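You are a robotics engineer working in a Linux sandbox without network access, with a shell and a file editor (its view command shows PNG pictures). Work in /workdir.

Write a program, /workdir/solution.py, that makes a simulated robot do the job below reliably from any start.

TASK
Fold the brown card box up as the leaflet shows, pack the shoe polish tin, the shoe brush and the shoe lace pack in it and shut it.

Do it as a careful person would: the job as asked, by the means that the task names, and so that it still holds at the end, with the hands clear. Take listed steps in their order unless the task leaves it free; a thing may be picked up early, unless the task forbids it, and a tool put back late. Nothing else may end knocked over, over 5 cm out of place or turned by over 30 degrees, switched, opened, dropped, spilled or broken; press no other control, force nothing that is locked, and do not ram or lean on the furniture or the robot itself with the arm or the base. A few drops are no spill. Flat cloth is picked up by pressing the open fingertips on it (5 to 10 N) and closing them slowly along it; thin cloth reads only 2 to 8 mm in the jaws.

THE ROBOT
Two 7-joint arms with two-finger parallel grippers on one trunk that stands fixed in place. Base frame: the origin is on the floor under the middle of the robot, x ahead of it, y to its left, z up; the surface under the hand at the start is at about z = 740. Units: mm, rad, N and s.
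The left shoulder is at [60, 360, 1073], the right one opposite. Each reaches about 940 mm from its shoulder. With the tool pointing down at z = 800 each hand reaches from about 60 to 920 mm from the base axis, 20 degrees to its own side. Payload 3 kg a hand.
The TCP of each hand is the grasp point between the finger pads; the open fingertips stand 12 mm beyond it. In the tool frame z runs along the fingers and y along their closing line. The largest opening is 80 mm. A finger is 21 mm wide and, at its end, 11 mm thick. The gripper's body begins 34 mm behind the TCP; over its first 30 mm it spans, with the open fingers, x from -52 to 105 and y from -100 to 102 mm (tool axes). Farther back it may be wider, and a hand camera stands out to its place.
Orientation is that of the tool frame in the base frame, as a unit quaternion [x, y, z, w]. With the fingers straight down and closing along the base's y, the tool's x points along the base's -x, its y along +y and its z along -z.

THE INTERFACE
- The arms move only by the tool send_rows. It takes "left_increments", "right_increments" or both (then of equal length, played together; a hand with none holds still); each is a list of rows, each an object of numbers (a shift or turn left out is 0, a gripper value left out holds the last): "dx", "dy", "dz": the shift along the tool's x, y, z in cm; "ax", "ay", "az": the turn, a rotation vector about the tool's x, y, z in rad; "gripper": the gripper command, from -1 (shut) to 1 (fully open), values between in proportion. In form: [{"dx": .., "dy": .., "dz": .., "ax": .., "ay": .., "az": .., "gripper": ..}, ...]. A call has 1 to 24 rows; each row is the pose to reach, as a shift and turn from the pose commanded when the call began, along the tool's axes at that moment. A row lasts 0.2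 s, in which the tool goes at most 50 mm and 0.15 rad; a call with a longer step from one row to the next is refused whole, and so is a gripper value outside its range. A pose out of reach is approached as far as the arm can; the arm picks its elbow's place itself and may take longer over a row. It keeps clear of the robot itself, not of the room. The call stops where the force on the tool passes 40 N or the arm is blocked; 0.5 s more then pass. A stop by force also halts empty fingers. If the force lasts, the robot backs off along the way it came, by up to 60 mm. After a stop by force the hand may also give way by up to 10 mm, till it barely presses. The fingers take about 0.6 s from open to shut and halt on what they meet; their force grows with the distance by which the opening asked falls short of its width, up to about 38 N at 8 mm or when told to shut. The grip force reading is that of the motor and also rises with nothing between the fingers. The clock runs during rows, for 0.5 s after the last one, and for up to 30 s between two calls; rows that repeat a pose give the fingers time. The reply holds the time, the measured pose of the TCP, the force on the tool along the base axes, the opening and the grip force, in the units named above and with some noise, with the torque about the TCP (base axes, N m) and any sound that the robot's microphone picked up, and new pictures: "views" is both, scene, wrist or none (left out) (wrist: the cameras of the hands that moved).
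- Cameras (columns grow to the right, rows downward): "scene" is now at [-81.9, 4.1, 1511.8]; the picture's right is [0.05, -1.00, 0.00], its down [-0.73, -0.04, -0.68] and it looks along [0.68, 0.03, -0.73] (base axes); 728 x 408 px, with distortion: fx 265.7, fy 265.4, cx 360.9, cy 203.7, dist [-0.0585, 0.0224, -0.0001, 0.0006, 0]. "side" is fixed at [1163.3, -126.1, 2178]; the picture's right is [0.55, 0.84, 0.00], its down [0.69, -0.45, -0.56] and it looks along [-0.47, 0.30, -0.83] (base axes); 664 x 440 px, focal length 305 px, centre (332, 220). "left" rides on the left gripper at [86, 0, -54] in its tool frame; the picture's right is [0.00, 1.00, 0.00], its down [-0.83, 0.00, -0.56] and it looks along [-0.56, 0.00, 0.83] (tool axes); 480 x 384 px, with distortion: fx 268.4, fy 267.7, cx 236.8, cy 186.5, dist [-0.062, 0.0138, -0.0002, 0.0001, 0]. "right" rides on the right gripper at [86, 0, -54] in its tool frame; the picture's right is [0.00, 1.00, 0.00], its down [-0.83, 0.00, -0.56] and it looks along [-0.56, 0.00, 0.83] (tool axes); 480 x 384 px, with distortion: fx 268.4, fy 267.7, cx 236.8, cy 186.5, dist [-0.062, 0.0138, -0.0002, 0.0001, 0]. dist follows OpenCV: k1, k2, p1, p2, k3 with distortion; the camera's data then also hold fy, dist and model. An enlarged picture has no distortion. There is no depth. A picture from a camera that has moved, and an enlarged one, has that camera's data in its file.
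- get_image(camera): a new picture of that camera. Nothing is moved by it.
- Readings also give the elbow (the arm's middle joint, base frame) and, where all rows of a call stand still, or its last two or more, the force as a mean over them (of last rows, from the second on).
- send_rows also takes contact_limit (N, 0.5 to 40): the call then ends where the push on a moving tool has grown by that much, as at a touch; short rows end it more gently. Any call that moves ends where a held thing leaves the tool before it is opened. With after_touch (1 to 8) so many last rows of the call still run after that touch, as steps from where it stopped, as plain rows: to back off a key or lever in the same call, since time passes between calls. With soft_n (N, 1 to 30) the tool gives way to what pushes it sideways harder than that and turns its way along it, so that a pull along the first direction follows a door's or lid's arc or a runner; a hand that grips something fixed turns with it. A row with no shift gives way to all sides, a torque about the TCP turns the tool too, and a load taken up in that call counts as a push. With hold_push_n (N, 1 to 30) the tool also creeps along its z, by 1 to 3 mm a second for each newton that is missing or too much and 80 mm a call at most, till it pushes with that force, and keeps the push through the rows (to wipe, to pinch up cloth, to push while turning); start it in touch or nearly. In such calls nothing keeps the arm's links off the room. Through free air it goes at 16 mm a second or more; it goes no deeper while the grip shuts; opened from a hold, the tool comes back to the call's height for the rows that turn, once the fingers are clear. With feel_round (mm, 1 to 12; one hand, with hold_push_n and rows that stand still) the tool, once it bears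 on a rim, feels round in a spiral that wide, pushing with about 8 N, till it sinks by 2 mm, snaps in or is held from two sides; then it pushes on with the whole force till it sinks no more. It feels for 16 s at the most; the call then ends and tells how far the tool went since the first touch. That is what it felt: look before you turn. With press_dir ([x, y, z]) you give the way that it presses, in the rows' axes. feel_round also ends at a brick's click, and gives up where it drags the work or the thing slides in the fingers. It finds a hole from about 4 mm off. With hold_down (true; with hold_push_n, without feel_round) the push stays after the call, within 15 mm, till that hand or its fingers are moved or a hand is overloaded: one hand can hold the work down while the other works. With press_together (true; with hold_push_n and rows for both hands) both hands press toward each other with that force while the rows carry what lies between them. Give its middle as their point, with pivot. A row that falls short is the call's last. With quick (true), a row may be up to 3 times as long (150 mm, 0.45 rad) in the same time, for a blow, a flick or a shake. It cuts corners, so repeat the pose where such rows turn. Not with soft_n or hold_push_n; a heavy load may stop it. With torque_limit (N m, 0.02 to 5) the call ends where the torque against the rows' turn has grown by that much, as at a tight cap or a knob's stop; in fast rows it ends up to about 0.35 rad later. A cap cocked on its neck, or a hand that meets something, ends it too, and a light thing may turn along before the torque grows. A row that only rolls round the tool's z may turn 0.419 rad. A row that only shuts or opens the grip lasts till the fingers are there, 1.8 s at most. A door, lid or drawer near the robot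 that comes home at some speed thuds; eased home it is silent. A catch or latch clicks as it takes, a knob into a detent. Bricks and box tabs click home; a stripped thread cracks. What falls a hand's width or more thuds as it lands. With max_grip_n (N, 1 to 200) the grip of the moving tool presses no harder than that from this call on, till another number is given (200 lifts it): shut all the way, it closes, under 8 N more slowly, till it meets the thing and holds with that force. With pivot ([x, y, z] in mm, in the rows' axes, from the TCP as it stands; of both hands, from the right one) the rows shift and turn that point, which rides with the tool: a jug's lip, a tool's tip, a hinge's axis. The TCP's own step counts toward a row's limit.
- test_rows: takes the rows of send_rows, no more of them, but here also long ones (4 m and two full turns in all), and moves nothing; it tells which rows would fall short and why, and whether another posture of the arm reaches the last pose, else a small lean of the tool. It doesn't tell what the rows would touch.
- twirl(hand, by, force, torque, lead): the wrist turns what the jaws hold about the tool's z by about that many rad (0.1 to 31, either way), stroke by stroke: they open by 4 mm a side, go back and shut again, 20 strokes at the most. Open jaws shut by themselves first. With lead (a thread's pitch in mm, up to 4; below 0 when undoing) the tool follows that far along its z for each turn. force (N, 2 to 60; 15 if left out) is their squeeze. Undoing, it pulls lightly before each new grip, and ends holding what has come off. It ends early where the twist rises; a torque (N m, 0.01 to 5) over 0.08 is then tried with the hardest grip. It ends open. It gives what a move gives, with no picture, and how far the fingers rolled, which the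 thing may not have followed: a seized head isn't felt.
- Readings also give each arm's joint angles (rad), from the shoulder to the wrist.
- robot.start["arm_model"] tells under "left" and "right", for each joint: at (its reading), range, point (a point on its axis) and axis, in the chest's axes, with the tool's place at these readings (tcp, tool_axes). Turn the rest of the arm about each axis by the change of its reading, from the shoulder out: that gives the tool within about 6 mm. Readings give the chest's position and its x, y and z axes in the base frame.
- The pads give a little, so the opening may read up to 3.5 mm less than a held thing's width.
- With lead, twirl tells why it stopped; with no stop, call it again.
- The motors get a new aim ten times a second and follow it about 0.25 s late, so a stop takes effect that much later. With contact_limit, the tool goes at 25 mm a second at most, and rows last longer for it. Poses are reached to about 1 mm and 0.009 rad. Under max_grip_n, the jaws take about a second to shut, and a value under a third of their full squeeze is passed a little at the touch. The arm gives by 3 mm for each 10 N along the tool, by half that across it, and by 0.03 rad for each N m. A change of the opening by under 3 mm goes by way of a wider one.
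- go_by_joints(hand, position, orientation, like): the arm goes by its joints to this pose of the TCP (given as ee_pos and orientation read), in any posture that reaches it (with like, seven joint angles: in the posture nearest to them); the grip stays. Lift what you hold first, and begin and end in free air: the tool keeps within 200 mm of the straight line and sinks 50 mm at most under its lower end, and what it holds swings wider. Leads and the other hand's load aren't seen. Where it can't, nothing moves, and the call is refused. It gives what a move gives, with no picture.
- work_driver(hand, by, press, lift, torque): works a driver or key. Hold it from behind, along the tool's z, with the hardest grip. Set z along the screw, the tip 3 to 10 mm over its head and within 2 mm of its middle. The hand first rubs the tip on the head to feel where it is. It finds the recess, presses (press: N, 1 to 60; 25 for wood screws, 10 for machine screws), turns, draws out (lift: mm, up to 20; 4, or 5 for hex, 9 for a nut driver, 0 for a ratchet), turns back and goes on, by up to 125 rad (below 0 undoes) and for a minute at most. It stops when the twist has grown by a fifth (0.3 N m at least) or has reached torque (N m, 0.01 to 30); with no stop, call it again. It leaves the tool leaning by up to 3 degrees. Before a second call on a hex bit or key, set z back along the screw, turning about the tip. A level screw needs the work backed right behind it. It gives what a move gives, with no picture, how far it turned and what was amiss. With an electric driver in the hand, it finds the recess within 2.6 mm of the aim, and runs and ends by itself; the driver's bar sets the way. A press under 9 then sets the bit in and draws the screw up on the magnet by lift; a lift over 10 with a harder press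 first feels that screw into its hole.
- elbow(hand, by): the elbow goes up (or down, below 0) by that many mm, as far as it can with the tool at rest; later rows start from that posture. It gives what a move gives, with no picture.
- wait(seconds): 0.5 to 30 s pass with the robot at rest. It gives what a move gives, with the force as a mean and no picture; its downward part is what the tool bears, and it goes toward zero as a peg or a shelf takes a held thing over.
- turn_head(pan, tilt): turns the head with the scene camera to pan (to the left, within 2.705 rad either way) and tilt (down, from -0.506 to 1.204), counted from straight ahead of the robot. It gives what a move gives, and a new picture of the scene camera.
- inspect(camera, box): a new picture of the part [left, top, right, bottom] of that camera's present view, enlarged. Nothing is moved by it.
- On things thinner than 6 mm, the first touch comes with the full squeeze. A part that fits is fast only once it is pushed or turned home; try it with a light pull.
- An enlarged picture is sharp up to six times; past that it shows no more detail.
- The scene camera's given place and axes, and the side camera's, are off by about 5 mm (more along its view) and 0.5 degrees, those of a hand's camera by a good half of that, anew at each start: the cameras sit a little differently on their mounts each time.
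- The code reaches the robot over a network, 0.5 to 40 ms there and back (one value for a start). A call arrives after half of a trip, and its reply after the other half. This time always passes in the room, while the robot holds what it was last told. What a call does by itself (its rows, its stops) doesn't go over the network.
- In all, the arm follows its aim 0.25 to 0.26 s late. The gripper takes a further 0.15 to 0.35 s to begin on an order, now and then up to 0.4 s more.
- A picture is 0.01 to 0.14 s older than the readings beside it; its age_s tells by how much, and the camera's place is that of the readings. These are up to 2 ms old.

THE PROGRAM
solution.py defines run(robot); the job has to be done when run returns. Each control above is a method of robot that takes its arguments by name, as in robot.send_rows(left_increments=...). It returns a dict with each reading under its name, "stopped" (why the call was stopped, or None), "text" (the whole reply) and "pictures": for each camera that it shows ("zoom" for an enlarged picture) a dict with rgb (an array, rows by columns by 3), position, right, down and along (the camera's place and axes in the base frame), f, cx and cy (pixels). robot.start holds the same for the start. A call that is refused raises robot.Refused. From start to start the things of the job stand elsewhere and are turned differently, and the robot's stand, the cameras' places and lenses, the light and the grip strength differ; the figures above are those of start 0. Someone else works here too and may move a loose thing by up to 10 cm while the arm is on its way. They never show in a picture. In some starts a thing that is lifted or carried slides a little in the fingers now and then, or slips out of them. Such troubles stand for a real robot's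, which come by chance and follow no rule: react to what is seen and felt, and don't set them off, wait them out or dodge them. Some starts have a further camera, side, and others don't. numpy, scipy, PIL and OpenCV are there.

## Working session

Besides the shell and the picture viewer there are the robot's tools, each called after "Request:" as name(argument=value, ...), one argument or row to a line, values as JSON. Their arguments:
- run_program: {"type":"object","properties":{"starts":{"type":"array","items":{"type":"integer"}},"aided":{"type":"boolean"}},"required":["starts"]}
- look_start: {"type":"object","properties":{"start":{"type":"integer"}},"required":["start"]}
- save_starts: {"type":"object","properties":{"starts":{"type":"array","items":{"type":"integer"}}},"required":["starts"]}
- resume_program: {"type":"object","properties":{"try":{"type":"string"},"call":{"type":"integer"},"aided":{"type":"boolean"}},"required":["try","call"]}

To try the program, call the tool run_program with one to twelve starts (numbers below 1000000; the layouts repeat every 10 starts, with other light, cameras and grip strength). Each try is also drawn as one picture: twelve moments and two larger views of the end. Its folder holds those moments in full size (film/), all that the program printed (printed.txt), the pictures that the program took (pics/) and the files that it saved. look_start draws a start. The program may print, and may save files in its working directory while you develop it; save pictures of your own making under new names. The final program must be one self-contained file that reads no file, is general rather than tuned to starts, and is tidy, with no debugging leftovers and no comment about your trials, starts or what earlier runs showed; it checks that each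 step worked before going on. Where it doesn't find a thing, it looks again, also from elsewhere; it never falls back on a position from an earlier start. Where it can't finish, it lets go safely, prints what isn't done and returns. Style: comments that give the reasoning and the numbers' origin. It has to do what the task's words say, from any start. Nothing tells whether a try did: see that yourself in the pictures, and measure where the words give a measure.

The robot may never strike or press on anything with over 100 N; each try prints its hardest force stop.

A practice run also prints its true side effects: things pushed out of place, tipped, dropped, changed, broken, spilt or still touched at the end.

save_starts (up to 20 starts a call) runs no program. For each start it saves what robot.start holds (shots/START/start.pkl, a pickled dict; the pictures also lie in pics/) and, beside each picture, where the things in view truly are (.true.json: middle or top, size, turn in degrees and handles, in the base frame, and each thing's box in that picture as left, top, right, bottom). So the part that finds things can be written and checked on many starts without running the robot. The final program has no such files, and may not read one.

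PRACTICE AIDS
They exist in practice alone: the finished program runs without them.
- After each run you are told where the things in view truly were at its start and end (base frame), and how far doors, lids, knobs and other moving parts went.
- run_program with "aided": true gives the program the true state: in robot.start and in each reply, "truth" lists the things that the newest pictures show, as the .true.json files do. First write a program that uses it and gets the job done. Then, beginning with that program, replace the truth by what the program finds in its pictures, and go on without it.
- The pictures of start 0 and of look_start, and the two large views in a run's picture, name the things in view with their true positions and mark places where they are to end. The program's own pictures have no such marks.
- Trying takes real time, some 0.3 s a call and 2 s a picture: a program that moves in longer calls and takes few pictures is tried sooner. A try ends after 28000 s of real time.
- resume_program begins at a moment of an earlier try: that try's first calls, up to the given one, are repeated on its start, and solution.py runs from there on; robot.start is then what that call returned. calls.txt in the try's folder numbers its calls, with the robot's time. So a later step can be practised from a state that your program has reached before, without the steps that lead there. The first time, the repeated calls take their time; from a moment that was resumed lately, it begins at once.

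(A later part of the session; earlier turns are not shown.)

```bash
cd /workdir; cat dev/v1/k_look.py dev/v1/m_steps.py
```

```text
OVERHANG = 74.0


def station(box, hand, yaw=0, lean=0, gap=0):
    """Beside the box, where the hand can turn without reaching the card."""
    s = SIDE[hand]
    return box.pose(-45, 215 * s, 120, yaw * s, (0, -lean * s), gap)


def lookout(box, hand, out=125):
    return box.pose(-45, out * SIDE[hand], 170, 0, (0, 0), 0)


def flank(box, hand, out=125):
    return box.pose(-20, (out + 45) * SIDE[hand], 150, -90 * SIDE[hand], (0, 0), 0)


def look(a, box, angles=None, hinges=(), hands=SIDE):
    """Looks at the box, which should have these angles by now, and measures its place and these hinges."""
    angles = angles or {}
    box, views = box.bent(angles), []
    for post in (lookout, flank):
        views += a.visit(**{hand: [station(box, hand), post(box, hand, 125 if len(hands) == 2 else 175)] for hand in hands})
        found, share = locate(views, box, [*angles, *hinges])
        if share > 0.8 and all(abs(found.angles[hinge] - angle) < 7 for hinge, angle in angles.items()):
            break
    return found


def withdraw(a, box, hands=SIDE):
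    """Lets go, draws the hands back along their fingers, and takes them up and round to their stations."""
    ways = {}
    for hand in hands:
        loose = a.aim[hand]._replace(gap=min(a.gap(hand) + 16, 80))
        back = loose._replace(tip=loose.tip - 70 * axes(loose)[:, 2])
        rest = station(box, hand)
        up = back._replace(tip=np.r_[back.tip[:2], max(back.tip[2], rest.tip[2])])
        ways[hand] = [loose] * 4 + [back, up, rest._replace(tip=np.r_[rest.tip[:2], up.tip[2]]), rest]
    a.move(step=20, max_grip_n=200, **ways)


def achieve(a, box, act, angles, least, hinges=(), hands=SIDE):
    """Acts and looks till the hinges in angles stand at least at this angle, three times at the most."""
    for attempt in range(3):
        try:
            act(a, box)
        except Stopped:
            withdraw(a, box, hands)
        box = look(a, box, angles, hinges, hands)
        if all(box.angles[hinge] > least for hinge in angles):
            return box
    raise Failure('the %s would not stay folded' % ' and the '.join(angles))


def survey(a):
    views = a.views()
    box = search(views, Box([640, 0, TABLE], 0), 160, 70)
    box, _ = refine(views, box, reaches=(12, 8, 5))
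    stand = Box(box.origin, 0)
    views += a.visit(**{hand: stand.pose(-40, 130 * s, 190, 0, gap=0) for hand, s in SIDE.items()})
    across = a.visit(**{hand: stand.pose(40, 110 * s, 190, -90 * s, gap=0) for hand, s in SIDE.items()})
    box, share = refine(views + across, box, mounts=list(a.mounts.values()), reaches=(12, 8, 5, 3, 2.5))
    edge, slope = table_edge(across)
    sides = [place[1] for view in views[2:] for place in (spot(view, box, name) for name in WIDTH) if place is not None]
    lane = (min([y for y in sides if y > box.origin[1]] + [340]) + max([y for y in sides if y < box.origin[1]] + [-340])) / 2
    lane = np.clip(lane, -30, 30)
    return box, Box([edge + slope * lane + OVERHANG, lane, TABLE], 0)


def drag(a, box, goal):
    """both hands press on the side flaps and slide the blank"""
    def at(b, hand, h):
        short = goal.origin[0] - OVERHANG + 25 - b.point(0, 150 * SIDE[hand])[0]
        return b.pose(np.clip(short, 0, 32), 150 * SIDE[hand], h, yaw=-b.yaw, gap=0)
    for attempt in range(10):
        views = a.visit(**{hand: at(box, hand, 150) for hand in SIDE})
        box, share = locate(views, box)
        if np.all(np.abs(goal.origin - box.origin) < [5, 10, 1]) and abs(goal.yaw - box.yaw) < 2.5:
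            return box
        part = min(1, 80 / max(np.linalg.norm(goal.point(0, 150 * s) - box.point(0, 150 * s)) for s in SIDE.values()))
        shift, swing = part * (goal.origin - box.origin), part * (goal.yaw - box.yaw)
        way = [Box(box.origin + shift * [1.25 * t, 1.1 * min(1, 2 * t), 0], box.yaw + 1.25 * swing * t) for t in np.arange(1, 9) / 8]
        a.move(**{hand: at(box, hand, 25) for hand in SIDE})
        if a.attempt(step=8, **{hand: at(box, hand, 6) for hand in SIDE}) and a.attempt(step=3, **{hand: at(box, hand, -1.5) for hand in SIDE}):
            a.attempt(step=5, **{hand: [at(b, hand, -1.5) for b in way] for hand in SIDE})
        a.move(step=15, **{hand: a.raised(hand, 30) for hand in SIDE})
        box = Box(box.origin + shift, box.yaw + swing)
    raise Failure('the blank would not slide to the table edge')


PITCH = 36.0


def under_edge(box, crease, length, angle):
    """finger under the front edge of whatever turns about the crease at u"""
    edge = np.array([crease, 0.0]) + length * np.array([-cosd(angle), sind(angle)])
    slope = max(90 - PITCH, angle)
    u, h = edge + 16 * np.array([cosd(slope), -sind(slope)]) - 10.5 * np.array([cosd(PITCH), sind(PITCH)])
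    return box.pose(u, -66, h, 0, (PITCH, 0), 0)


def push_front(box, theta, r=38):
    """finger pose that holds the front wall at theta, touching it r from the crease"""
    d = np.array([-cosd(theta), sind(theta)]); n = np.array([sind(theta), cosd(theta)])
    e = np.array([cosd(PITCH), sind(PITCH)])
    touch = np.array([-48.5, 1.0]) + r * d - 1.0 * n
    u, h = touch - 10.5 * e * np.clip(sind(theta + PITCH) * 4, -1, 1)
    return box.pose(u, -66, h, 0, (PITCH, 0), 0)


def below_edge(box):
    return box.pose(-116, -66, -24, 0, (PITCH, 0), 0)


def before_edge(box):
    return box.pose(-116, -120, 60, 0, (15, 0), 0)


def base_hold(box, h):
    return box.pose(14, 44, h, -180, (-14, 0), 44)


def crease_back(a, box):
    hold = lambda h: box.pose(68, 36, h, -180, (-20, 0), 56)
    lift = lambda angle: under_edge(box, 48.5, 149, angle)
    a.move(left=hold(70), right=before_edge(box))
    a.move(left=hold(20), right=below_edge(box))
    press(a, 'left', hold(4.5), 7)
    a.move(step=15, right=[lift(t) for t in (-2, 10, 25, 40, 56)])
    a.wait(2.5)
    a.move(step=20, right=[lift(t) for t in (42, 30, 20)] + [lift(20)._replace(tip=lift(20).tip + box.frame @ [-35, 0, -5])])
    a.move(step=20, left=[hold(45), base_hold(box, 45)])
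    press(a, 'left', base_hold(box, 4), 7.5)


def raise_front(a, box):
    a.move(right=[before_edge(box), below_edge(box)])
    if a.force('left')[2] < 7:
        press(a, 'left', base_hold(box, 4), 7.5)
    a.move(step=8, right=[under_edge(box, -48.5, 52, t) for t in (0, 20, 40, 55)] + [push_front(box, t) for t in (75, 90, 105, 122)])
    for t in (134, 137, 140, 143, 146):
        a.move(step=5, right=[push_front(box, t)] * 3)
        if np.linalg.norm(a.force('right')) > 3:
            break
    a.wait(3)
    a.move(step=12, right=[push_front(box, t, 40) for t in (120, 100, 65)])
    a.move(right=box.pose(-90, -150, 100, -30, (10, 10), 0))


def flap_hold(box, hand, h):
    s = SIDE[hand]
    return box.pose(0, 172 * s, h, -90 * s, (0, -10 * s), 64)


def push_back(box, theta, s=-1):
    d = np.array([cosd(theta), sind(theta)]); n = np.array([-sind(theta), cosd(theta)])
    lean = np.interp(theta, (20, 40), (48, 60))
    v = np.interp(theta, (20, 40), (-99, -92))
    ramp = 10.5 * sind(lean) + (117 + v + 10.5 * cosd(lean)) * cosd(lean) / sind(lean)
    reach = 11.5 * sind(theta) + max(ramp * cosd(theta), -9 * cosd(theta)) + 1
    u, h = np.array([48.5, 1.0]) + np.interp(theta, (20, 80, 140), (116, 98, 86)) * d - reach * n
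    return box.pose(u, -v * s, max(h, 11.5), 90 * s, (0, -lean * s), 0)


def press(a, hand, touch, depth=6.5):
    """lands slowly at the pose where the fingertips just touch, then presses depth deeper"""
    at = lambda dz: touch._replace(tip=touch.tip + [0, 0, dz])
    a.move(step=12, **{hand: at(4)})
    for attempt in range(3):
        a.attempt(step=2, **{hand: at(-depth)})
        if a.force(hand)[2] > depth and not a.reply['stopped']:
            return
    raise Stopped('the %s hand gets no hold on the card' % hand)


def lift_back(a, box):
    hold = lambda h: box.pose(-14, 20, h, 0, (0, 0), 50)
    under = push_back(box, 17)
    beside = aside(box, under, -42)
    a.move(right=[station(box, 'right'), box.pose(60, -175, 90, -90, (0, 45), 0), beside._replace(tip=beside.tip + [0, 0, 22])])
    a.move(step=6, right=beside)
    a.move(step=15, right=under)
    a.move(left=[a.raised('left', 85), hold(85), hold(25)])
    press(a, 'left', hold(2))
    a.move(step=12, right=[push_back(box, t) for t in (25, 35, 50, 65, 78)])
    a.wait(1.5)
    a.move(step=20, right=[push_back(box, t) for t in (60, 45, 33)])
    a.move(left=[hold(75), flap_hold(box, 'left', 75)])
    a.move(right=aside(box, a.aim['right'], -45))


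def lead_back(box, theta, gap=80, s=-1):
    """open hand astride the right wing, the rear pad holding the lid at theta"""
    d = np.array([cosd(theta), sind(theta)]); n = np.array([-sind(theta), cosd(theta)])
    lean = np.interp(theta, (35, 60), (60, 72))
    v = np.interp(theta, (35, 60), (-97, -90))
    ramp = 10.5 * sind(lean) + (117 + v + 10.5 * cosd(lean)) * cosd(lean) / sind(lean)
    u, h = np.array([48.5, 1.0]) + np.interp(theta, (20, 80, 140), (116, 104, 98)) * d - n
    return box.pose(u - gap / 2, -v * s, h - np.interp(theta, (75, 105), (ramp, -10)), 90 * s, (0, -lean * s), gap)


def aside(box, pose, dv):
    return pose._replace(tip=pose.tip + box.frame @ [0, dv, 0])


def raise_back(a, box):
    if box.angles['back'] < 32:
        lift_back(a, box)
    else:
        a.move(left=[station(box, 'left', -90, 10, 64), flap_hold(box, 'left', 60)], right=station(box, 'right', 90, 60, 80))
    first = max(32, box.angles['back'] - 8)
    a.move(right=aside(box, lead_back(box, first), -45))
    a.grip('right', 80)
    press(a, 'left', flap_hold(box, 'left', 3.8), 8)
    expect(bW=(38, 45, 60, 75, 90, 105, 120, 132, 140, 140))
    a.move(step=15, right=[lead_back(box, t) for t in (first, 45, 60, 75, 90, 105, 120, 132, 143, 148) if t >= first])
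    a.wait(7)
    expect(bW=(130, 115, 100, 90, 81))
    a.move(step=20, right=[lead_back(box, t) for t in (130, 115, 100, 90, 75)])
    a.move(right=aside(box, a.aim['right'], -70))
    a.move(step=15, left=a.raised('left', 50))


def hook_ears(a, box, hand, ears):
    s = SIDE[hand]
    def at(u, v, gap, h=12, lean=42):
        return box.pose(u, v * s, h, 90 * s, (0, -lean * s), gap)
    if 'back' in ears:
        a.move(**{hand: [at(28, 170, 80, 70), at(28, 145, 80, 32)]})
        a.move(step=8, **{hand: at(28, 120, 80)})
        expect(hand, sbE=[15])
        a.grip(hand, 30)
        expect(hand, sbE=[42, 70, 90])
        a.move(step=8, **{hand: [at(12, 108, 30), at(4, 96, 30, 16, 52)] + [at(4, 86, 30, 23, 60)] * 5})
        expect(hand, sbE=[47])
        a.move(step=25, **{hand: [at(0, 125, 30, 26, 56), at(0, 150, 30, 30)]})
    if 'front' in ears:
        a.move(step=25, **{hand: at(-76, 150, 0, 30)})
        expect(hand, sfE=[0, 25, 50, 72])
        a.move(step=8, **{hand: [at(-76, 120, 0), at(-48, 118, 0), at(-33, 108, 0)] + [at(-25, 96, 0, 14, 48)] * 4})
        expect(hand, sfE=[36])
        a.move(step=25, **{hand: at(-42, 128, 0, 18)})
    a.move(step=25, **{hand: at(-68, 165, 0, 55, 20)})


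# For each ear: the height and lean of the finger, its way round the ear's crease (u, v), and its way out.
SWEEP = {'back': (17, 17, [(27, 134), (26, 122), (18, 110), (14, 99), (13, 86), (16, 74), (22, 65), (31, 59)], [(14, 70), (9, 112)]),
         'front': (15, 0, [(-34, 148), (-36, 126), (-25, 112), (-14, 94), (-12, 76), (-16, 66), (-26, 56)], [(-12, 70), (-10, 112)])}


def sweep_ear(a, box, hand, ear):
    s = SIDE[hand]
    height, lean, way, back = SWEEP[ear]
    post = lambda u, v, h=height: box.pose(u, v * s, h, 0, (lean, 0), 0)
    a.move(step=25, **{hand: [post(0.7 * way[0][0], 158, 40), post(*way[0])]})
    expect(hand, **{'s' + ear[0] + 'E': [45, 62, 78, 92, 120, 138, 158] if ear == 'back' else [36, 52, 82, 105, 125, 155]})
    a.move(step=8, **{hand: [post(*point) for point in way[1:]]})
    a.wait(3)
    expect(hand, **{'s' + ear[0] + 'E': [120, 88]})
    a.move(step=15, **{hand: [post(*point) for point in back] + [post(6, 148, 28)]})


def fold_ears(a, box, hand):
    s, other = SIDE[hand], OTHER[hand]
    angle = {ear: box.angles.get('%s %s ear' % (hand, ear), 0) for ear in SWEEP}
    flat = [ear for ear in SWEEP if angle[ear] < 50]
    ready = station(box, hand, 90, 42, 80) if flat else station(box, hand)
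    a.move(**{hand: [station(box, hand), ready], other: [station(box, other), station(box, other, -90, 10, 64), flap_hold(box, other, 60)]})
    press(a, other, flap_hold(box, other, 3.8), 8)
    if flat:
        hook_ears(a, box, hand, flat)
    a.move(**{hand: box.pose(-68, 165 * s, 55, 0, (10, 0), 0)})
    for ear in SWEEP:
        if angle[ear] < 82:
            sweep_ear(a, box, hand, ear)
    a.move(**{hand: box.pose(-10, 170 * s, 70, 0, (0, 0), 0), other: flap_hold(box, other, 60)})


def front_pinch(box, hand, angle, r, gap, lean=28):
    """fingers astride the front wall standing at angle, tips r from its crease"""
    s = SIDE[hand]
    upright = box.pose(-48.5, 52 * s, 1 + r, -90 * s, (0, -lean * s), gap)
    spin = turn(box.frame[:, 1] * np.radians(angle - 90))
    pivot = box.point(-48.5, 0, 1)
    return pose_from(hand, pivot + spin @ (upright.tip - pivot), spin @ axes(upright), gap)


def pitched(box, hand, pose, u, h, degrees):
    spin = turn(box.frame[:, 1] * np.radians(degrees))
    pivot = box.point(u, 0, h)
    return pose_from(hand, pivot + spin @ (pose.tip - pivot), spin @ axes(pose), pose.gap)


def wing_pinch(box, hand, angle, out, gap, lean=66):
    s = SIDE[hand]
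    return pitched(box, hand, box.pose(48.5, (82 + out) * s, 110, 90 * s, (0, -lean * s), gap), 48.5, 1, 90 - angle)


def roll_in(a, box, hand, u=-7):
    s = SIDE[hand]
    def fork(w, h, tilt, gap):
        """fingers along v, the inner pad's tip corner at w inside the side crease"""
        w, h = np.array([w, h]) - gap / 2 * np.array([cosd(tilt), sind(tilt)])
        return box.pose(u, (81 - w) * s, h, 0, (0, -tilt * s), gap)
    a.move(**{hand: [box.pose(-10, 215 * s, 60, 45 * s, (0, -35 * s), 34), fork(-115, 62, 27, 34)]})
    expect(hand, soW=[45, 60, 83])
    a.move(step=14, **{hand: [fork(-72, 60, 27, 34), fork(-42, 76, 27, 34), fork(-12, 84, 25, 34)]})
    expect(hand, soW=[90], sWt=[20, 46], siW=[10, 15])
    a.move(step=8, **{hand: [fork(10, 80, 25, 34), fork(23, 68, 25, 34)]})
    expect(hand, sWt=[65], siW=[23])
    a.move(step=6, **{hand: [fork(28, 56, 25, 34)]})
    expect(hand, sWt=[75], siW=[35, 65])
    a.move(step=6, **{hand: [fork(30, 43, 15, 34), fork(31, 26, 0, 34)]})
    a.move(step=3, **{hand: [fork(28, 26, 0, 34)]})
    a.grip(hand, 22)
    expect(hand, sWt=[80], siW=[75, 85])
    a.move(step=5, **{hand: [fork(19, 24, 0, 22), fork(18, 13, 0, 22)]})
    a.move(step=3, **{hand: [fork(13.5, 13, 0, 22)]})
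    a.grip(hand, 0, max_grip_n=5)
    outward = box.frame @ [0, s, 0]
    pressed = fork(13.5, -3, 0, 4)
    a.move(step=1.5, **{hand: [pressed._replace(tip=pressed.tip + 5 * outward, gap=0)] * 3})
    for attempt in range(30):
        if a.reply.get('heard'):
            break
        force = a.force(hand)
        shift = np.r_[np.clip(force[:2] / 5, -2, 2), -np.clip((28 - force[2]) / 2.2, -2, 3)]
        a.move(step=1, **{hand: [a.aim[hand]._replace(tip=a.aim[hand].tip + shift)] * 10})
    clicked = bool(a.reply.get('heard'))
    a.grip(hand, 40, max_grip_n=200)
    a.move(**{hand: [box.pose(u, 79 * s, 75, 0, (0, 0), 40), box.pose(-75, 180 * s, 90, 0, (0, 0), 40)]})
    return clicked


def raise_side(a, box, hand, first):
    s, other = SIDE[hand], OTHER[hand]
    def scoop(alpha, r, lean):
        """side posture, the upper tip corner on the flap's outside r from the side crease"""
        w, h = np.array([-r * cosd(alpha) - sind(alpha), 1 + r * sind(alpha) - cosd(alpha)]) - 10.5 * np.array([cosd(lean), sind(lean)])
        return box.pose(-22, (81 - w) * s, h, 90 * s, (0, -lean * s), 0)
    def low(v, h):
        return box.pose(-22, v * s, h, 90 * s, (0, -36 * s), 0)
    front = 80 if first else 86
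    if first:
        behind = lead_back(box, 64, 80, s)
        a.move(**{other: [station(box, other), station(box, other, -90, 28, 36), front_pinch(box, other, 76, 90, 36)],
                  hand: [station(box, hand), station(box, hand, 90, 40, 80), aside(box, behind, 70 * s)]})
        a.move(step=15, **{other: front_pinch(box, other, 76, 35, 36), hand: behind})
        a.grip(other, 0)
        expect(bW=[80, 91, 91, 91, 80], fW=[80])
        a.move(step=10, **{other: front_pinch(box, other, 80, 35, 0), hand: [lead_back(box, t, 80, s) for t in (80, 97, 97, 97, 72)]})
        a.move(**{hand: [aside(box, a.aim[hand], 70 * s), low(210, 60)]})
    else:
        a.grip(hand, 30)
        a.move(**{hand: [front_pinch(box, hand, 86, 75, 30), box.pose(-68, 190 * s, 80, -90 * s, (0, -10 * s), 30), box.pose(-68, 210 * s, 70, 90 * s, (0, -36 * s), 0), low(210, 60)],
                  other: [station(box, other), box.pose(-75, -180 * s, 90, 90 * s, (0, 20 * s), 36), front_pinch(box, other, 86, 90, 36)]})
        a.move(step=15, **{other: front_pinch(box, other, 86, 35, 36)})
        a.grip(other, 0)
    a.move(step=15, **{hand: low(210, 13)})
    held = front_pinch(box, other, front, 35, 0)
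    a.move(step=5, **{other: [box.rolled(other, held, -81 * s, t * s) for t in (4, 8)]})
    a.move(step=12, **{hand: low(172, 13)})
    a.move(step=8, **{other: [box.rolled(other, held, -81 * s, 4 * s), held], hand: [low(172, 18), scoop(15, 86, 42)]})
    expect(hand, soW=[30, 45, 60, 75, 90], sfE=90, sbE=90)
    a.move(step=10, **{hand: [scoop(30, 80, 52), scoop(45, 72, 58), scoop(60, 60, 60), scoop(75, 42, 60), scoop(90, 32, 61)]})
    expect(fW=[86])
    a.move(step=5, **{other: front_pinch(box, other, 86, 35, 0)})
    a.wait(1)
    expect(hand, soW=[70, 48, 45])
    a.move(step=20, **{hand: [scoop(70, 44, 60), scoop(48, 70, 60), box.pose(-22, 190 * s, 45, 90 * s, (0, -55 * s), 0)]})


def leave_front(a, box, hand):
    s = SIDE[hand]
    a.grip(hand, 30)
    a.move(**{hand: [front_pinch(box, hand, 86, 75, 30), box.pose(-68, 190 * s, 80, -90 * s, (0, -10 * s), 30)]})


WIDTH = {'lace pack': 30, 'brush': 26, 'tin': 50}
# Each thing's place (u, v) in the box, the fingertips' height over its underside, and their height at the release.
BERTH = {'lace pack': (0, -31, 8, 11.5), 'brush': (2, 31, 9, 12.5), 'tin': (-3, 2, 10, 28.5)}


def find(a, box, name):
    def tours():
        yield a.views()
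        yield a.visit(**{hand: [station(box, hand), lookout(box, hand)] for hand in SIDE})
        for u, v, yaw in ((0, 300, 0), (130, 260, -90)):
            yield a.visit(**{hand: [station(box, hand), box.pose(u, v * s, 200, yaw * s, (0, 0), 80)] for hand, s in SIDE.items()})
    for views in tours():
        for view in views:
            place = spot(view, box, name)
            if place is not None:
                return place
    raise Failure('the %s is nowhere to be seen' % name)


def pick(a, box, hand, name, place):
    s, width = SIDE[hand], WIDTH[name]
    u, _, height, _ = BERTH[name]
    def over(h, gap):
        yaw = box.yaw if name == 'tin' else (place[2] + 90 + 60 * s) % 180 - 90 - 60 * s
        return Pose(np.r_[place[:2] + (-3 - u) * ray(yaw), TABLE + h], yaw, np.zeros(2), gap)
    a.move(**{hand: station(box, hand, gap=80)})
    for attempt in range(4):
        view, = a.visit(**{hand: over(70, 80)})
        place, before = spot(view, box, name), place
        if place is None:
            return False
        if np.linalg.norm(place[:2] - before[:2]) < 10:
            break
    a.move(step=15, **{hand: over(32, width + 20)})
    if a.attempt(step=5, contact_limit=5, **{hand: over(height, width + 20)}) and a.grip(hand, 0, max_grip_n=20) > width - 12:
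        return True
    a.grip(hand, width + 20)
    a.move(**{hand: a.raised(hand, 60)})
    return False


def put_in(a, box, hand, name):
    s, width = SIDE[hand], WIDTH[name]
    _, v, _, release = BERTH[name]
    gate = lambda h: box.pose(-8, 205 * s, h, 0, (0, 0), 0)
    at = lambda h, u=-3: box.pose(u, v, h, 0, (0, -3 * s if v * s < 25 else 0), 0)
    holding = lambda: a.gap(hand) > width - 12
    way = [a.aim[hand], a.raised(hand, 34), gate(43), gate(85)]
    a.attempt(step=25, **{hand: way[1:] + [at(85)]})
    for u in (-3, 3, -9):
        if holding():
            a.attempt(step=12, **{hand: [at(75, u), at(70, u)]})
            a.attempt(step=5, contact_limit=5, **{hand: at(release, u)})
        if not holding() or a.aim[hand].tip[2] < TABLE + 45:
            break
    else:
        a.attempt(step=25, **{hand: [at(85)] + way[:0:-1]})
        a.attempt(step=5, contact_limit=5, **{hand: way[0]})
    a.grip(hand, width + 8)
    a.move(step=20, max_grip_n=200, **{hand: a.raised(hand, TABLE + 100 - a.aim[hand].tip[2])})
    a.visit(**{hand: a.raised(hand, 0, 80)})


def make_room(a, box, hand):
    at = lambda h, gap: box.pose(-4, 2, h, 0, (0, -3 * SIDE[hand]), gap)
    a.move(**{hand: [at(100, 0), at(75, 0)]})
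    a.move(step=15, **{hand: at(34, 0)})
    if a.attempt(step=5, contact_limit=5, **{hand: at(13, 0)}):
        a.move(**{hand: [at(13, g) for g in np.linspace(6, 36, 6)] + [at(13, 36)] * 3})
        a.grip(hand, 20)
    a.move(**{hand: [at(75, 20), at(100, 80)]})


def pack(a, box):
    for name in BERTH:
        for attempt in range(6):
            place = find(a, box, name)
            if box.holds(place):
                break
            hand = 'left' if box.local(*place[:2])[1] > 0 else 'right'
            a.move(**{hand: station(box, hand), OTHER[hand]: [station(box, OTHER[hand]), aside(box, station(box, OTHER[hand]), -45 * SIDE[hand])]})
            if name == 'tin' and not attempt:
                make_room(a, box, hand)
            if pick(a, box, hand, name, place):
                put_in(a, box, hand, name)
        else:
            raise Failure('the %s is not in the box' % name)


HINGE = np.array([54.0, 53.2])
ACROSS = 0


def ray(angle):
    return np.array([cosd(angle), sind(angle)])


def on_lid(box, hand, theta, along, ahead, v, yaw, lean, gap):
    s = SIDE[hand]
    upright = box.pose(HINGE[0] - ahead, v * s, HINGE[1] + along, yaw * s, (0, -lean * s), gap)
    return pitched(box, hand, upright, *HINGE, 90 - theta)


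def at_wing(box, hand, along, pad, out, gap):
    return on_lid(box, hand, 84, along, pad - gap / 2, 73 + out, 90, 76, gap)


def at_tuck(box, hand, pad, out, gap):
    return on_lid(box, hand, 84, 95 + out, pad - gap / 2, ACROSS, -90, 0, gap)


def way_to_tuck(box, hand):
    s = SIDE[hand]
    return [box.pose(-45, 210 * s, 170, 0, (0, 0), 50), box.pose(0, 160 * s, 215, -90 * s, (0, 0), 50), at_tuck(box, hand, 25, 65, 50)]


def way_to_wing(box, hand):
    s = SIDE[hand]
    return [box.pose(-45, 230 * s, 120, 90 * s, (0, -30 * s), 80), at_wing(box, hand, 60, -22, 92, 80)]


def hold_tuck(a, box, hand):
    a.move(step=20, **{hand: at_tuck(box, hand, 25, 15, 50)})
    a.grip(hand, 0)


def fold_wing(a, box, hand, along, gap):
    at = lambda *place: at_wing(box, hand, *place)
    a.move(step=20, **{hand: at(60, -20, 29, 80)})
    expect(hand, sw=[24, 54, 82, 110, 136])
    a.move(step=8, **{hand: [at(60, 2, 28, 80), at(60, 16, 20, 80), at(60, 24, 6, 80), at(along, 24, -9, 80), at(along, 20, -19, 80)]})
    expect(hand, sw=[136, 152])
    a.move(step=5, **{hand: [at(along, 20, -19, 28)] + [at(along, gap - 1, -19, gap)] * 4})


def leave_wing(a, box, hand, along):
    expect(hand, sw=[100, 89])
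    a.move(step=5, **{hand: [at_wing(box, hand, along, 50, -19, 80)] * 3})
    a.move(step=25, **{hand: [at_wing(box, hand, 60, 50, 20, 80), at_wing(box, hand, 60, 30, 92, 80)]})


def fold_tuck(a, box, hand):
    at = lambda *place: at_tuck(box, hand, *place)
    corner = HINGE + 95 * ray(84)
    held = at(0, 15, 0)
    expect(tuck=[20, 40, 65, 65, 40])
    a.move(step=10, **{hand: [pitched(box, hand, held, *corner, -t) for t in (20, 40, 65, 65, 65, 65, 38)]})
    a.grip(hand, 20)
    expect(tuck=[33])
    a.move(**{hand: [pitched(box, hand, at(10, 55, 20), *corner, -35), at(14, 58, 60)]})
    expect(tuck=[40, 54, 82, 106])
    a.move(step=6, **{hand: [at(16, 36, 60), at(20, 22, 60), at(28, 8, 60), at(31, -6, 60)]})
    a.move(step=3, **{hand: at(31, -6, WEDGE)})


def side_look(a, box, angles, hinges=()):
    views = a.visit(right=at_wing(box, 'right', 60, 30, 92, 80))
    return locate(views, box.bent(angles), hinges)


def recentred(a, box, angles):
    """The right hand looks how far the box has slid along u where the left one holds the lid."""
    found, share = side_look(a, box, angles)
    across = found.local(*a.aim['left'].tip[:2])[1]
    slid = box.local(*found.point(HINGE[0], across)[:2])[0] - HINGE[0]
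    return Box(box.point(slid if share > 0.6 else 0, 0), box.yaw, box.angles)


WEDGE = 37.0
CARRY = np.array([(84, 54, 89, 6, -6), (105, 49.3, 70, 2.8, -9), (115, 47, 61, 1, -6), (122, 47, 56.5, 1, 0),
                  (155, 47, 56, 1, 31), (163, 47, 58, 1, 17), (170, 47, 58, 1, 8), (180, 47, 58, 1, -10)])
CARRY[1:6, 2] += [2, 5, 8, 8.5, 5]


def carry(box, theta, gap=WEDGE):
    hinge, along, behind, pitch = (np.interp(theta, CARRY[:, 0], column) for column in CARRY.T[1:])
    u, h = [hinge, HINGE[1]] + along * ray(theta) + behind * ray(theta - 90) - gap / 2 * ray(pitch)
    return box.pose(u, 0, h, -90, (pitch, 0), gap)


def close_lid(a, box):
    box = recentred(a, box, {'right wing': 89, 'tuck': 100})
    a.move(step=6, left=[carry(box, theta) for theta in (95, 105, 115)])
    box = recentred(a, box, {'right wing': 89, 'tuck': 116, 'back': 91, 'lid': 25})
    a.move(step=6, left=[carry(box, theta) for theta in (122, 135, 146)])
    for gap in (WEDGE, WEDGE - 10, WEDGE - 16):
        if gap < WEDGE:
            pose = a.aim['left']
            a.attempt(step=2, left=[pose._replace(tip=pose.tip + (pose.gap - gap) / 2 * axes(pose)[:, 1], gap=gap)] * 4)
        if a.attempt(step=4, contact_limit=5, left=carry(box, 156, gap)) and a.force('left')[2] < 6:
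            break
    else:
        raise Failure('the tuck flap does not go in behind the front wall')
    a.move(step=4, left=[carry(box, 163), carry(box, 170)])
    a.move(step=3, left=carry(box, 180))
    for k in range(4):
        a.move(step=1, left=[a.raised('left', -2)] * 6)
        if a.force('left')[2] > 5: break
    a.wait(4)
    a.move(step=4, left=a.raised('left', 40))
    a.move(left=[a.raised('left', 60), box.pose(-20, 215, 150, -45, (0, 0), 0)])


def first_wing(a, box):
    a.move(right=[station(box, 'right')] + way_to_tuck(box, 'right'), left=[station(box, 'left')] + way_to_wing(box, 'left'))
    hold_tuck(a, box, 'right')
    fold_wing(a, box, 'left', 60, 8.5)
    leave_wing(a, box, 'left', 60)
    a.grip('right', 50)
    a.move(right=way_to_tuck(box, 'right')[::-1], left=[a.aim['left']] + way_to_wing(box, 'left')[::-1])


def shut(a, box):
    a.move(left=[station(box, 'left')] + way_to_tuck(box, 'left'), right=[station(box, 'right')] + way_to_wing(box, 'right'))
    hold_tuck(a, box, 'left')
    fold_wing(a, box, 'right', 40, 13)
    fold_tuck(a, box, 'left')
    leave_wing(a, box, 'right', 40)
    close_lid(a, box)
    return side_look(a, box, {'right wing': 89, 'tuck': 88, 'back': 90, 'lid': 90}, ['lid'])


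def fold_side(a, box, hand):
    raise_side(a, box, hand, hand == 'right')
    if not roll_in(a, box, hand):
        raise Failure('the tab of the %s wall did not click in' % hand)
    box = box.bent({'front': 86, 'back': 85, hand + ' front ear': 89, hand + ' back ear': 89, hand + ' top': 90, hand + ' inner': 90})
    if hand == 'left':
        leave_front(a, box, 'right')
    return look(a, box, {hand + ' outer': 90}, ['back'], [hand] if hand == 'right' else SIDE)


def fold_and_pack(a):
    box, goal = survey(a)
    box = drag(a, box, goal)
    box = achieve(a, box, crease_back, {'back': 23}, 16, hands=['right'])
    box = achieve(a, box, raise_front, {'front': 81}, 72, hands=['right'])
    box = achieve(a, box, raise_back, {'back': 81}, 72, ['front'])
    for hand in ('right', 'left'):
        ears = {hand + ' front ear': 88, hand + ' back ear': 88}
        box = achieve(a, box, lambda a, box: fold_ears(a, box, hand), ears, 78, ['front', 'back'])
    for hand in ('right', 'left'):
        box = fold_side(a, box, hand)
    pack(a, box)
    box = look(a, box, None, ['back'])
    box = achieve(a, box, first_wing, {'left wing': 90}, 76, ['back'])
    shut(a, box)
```

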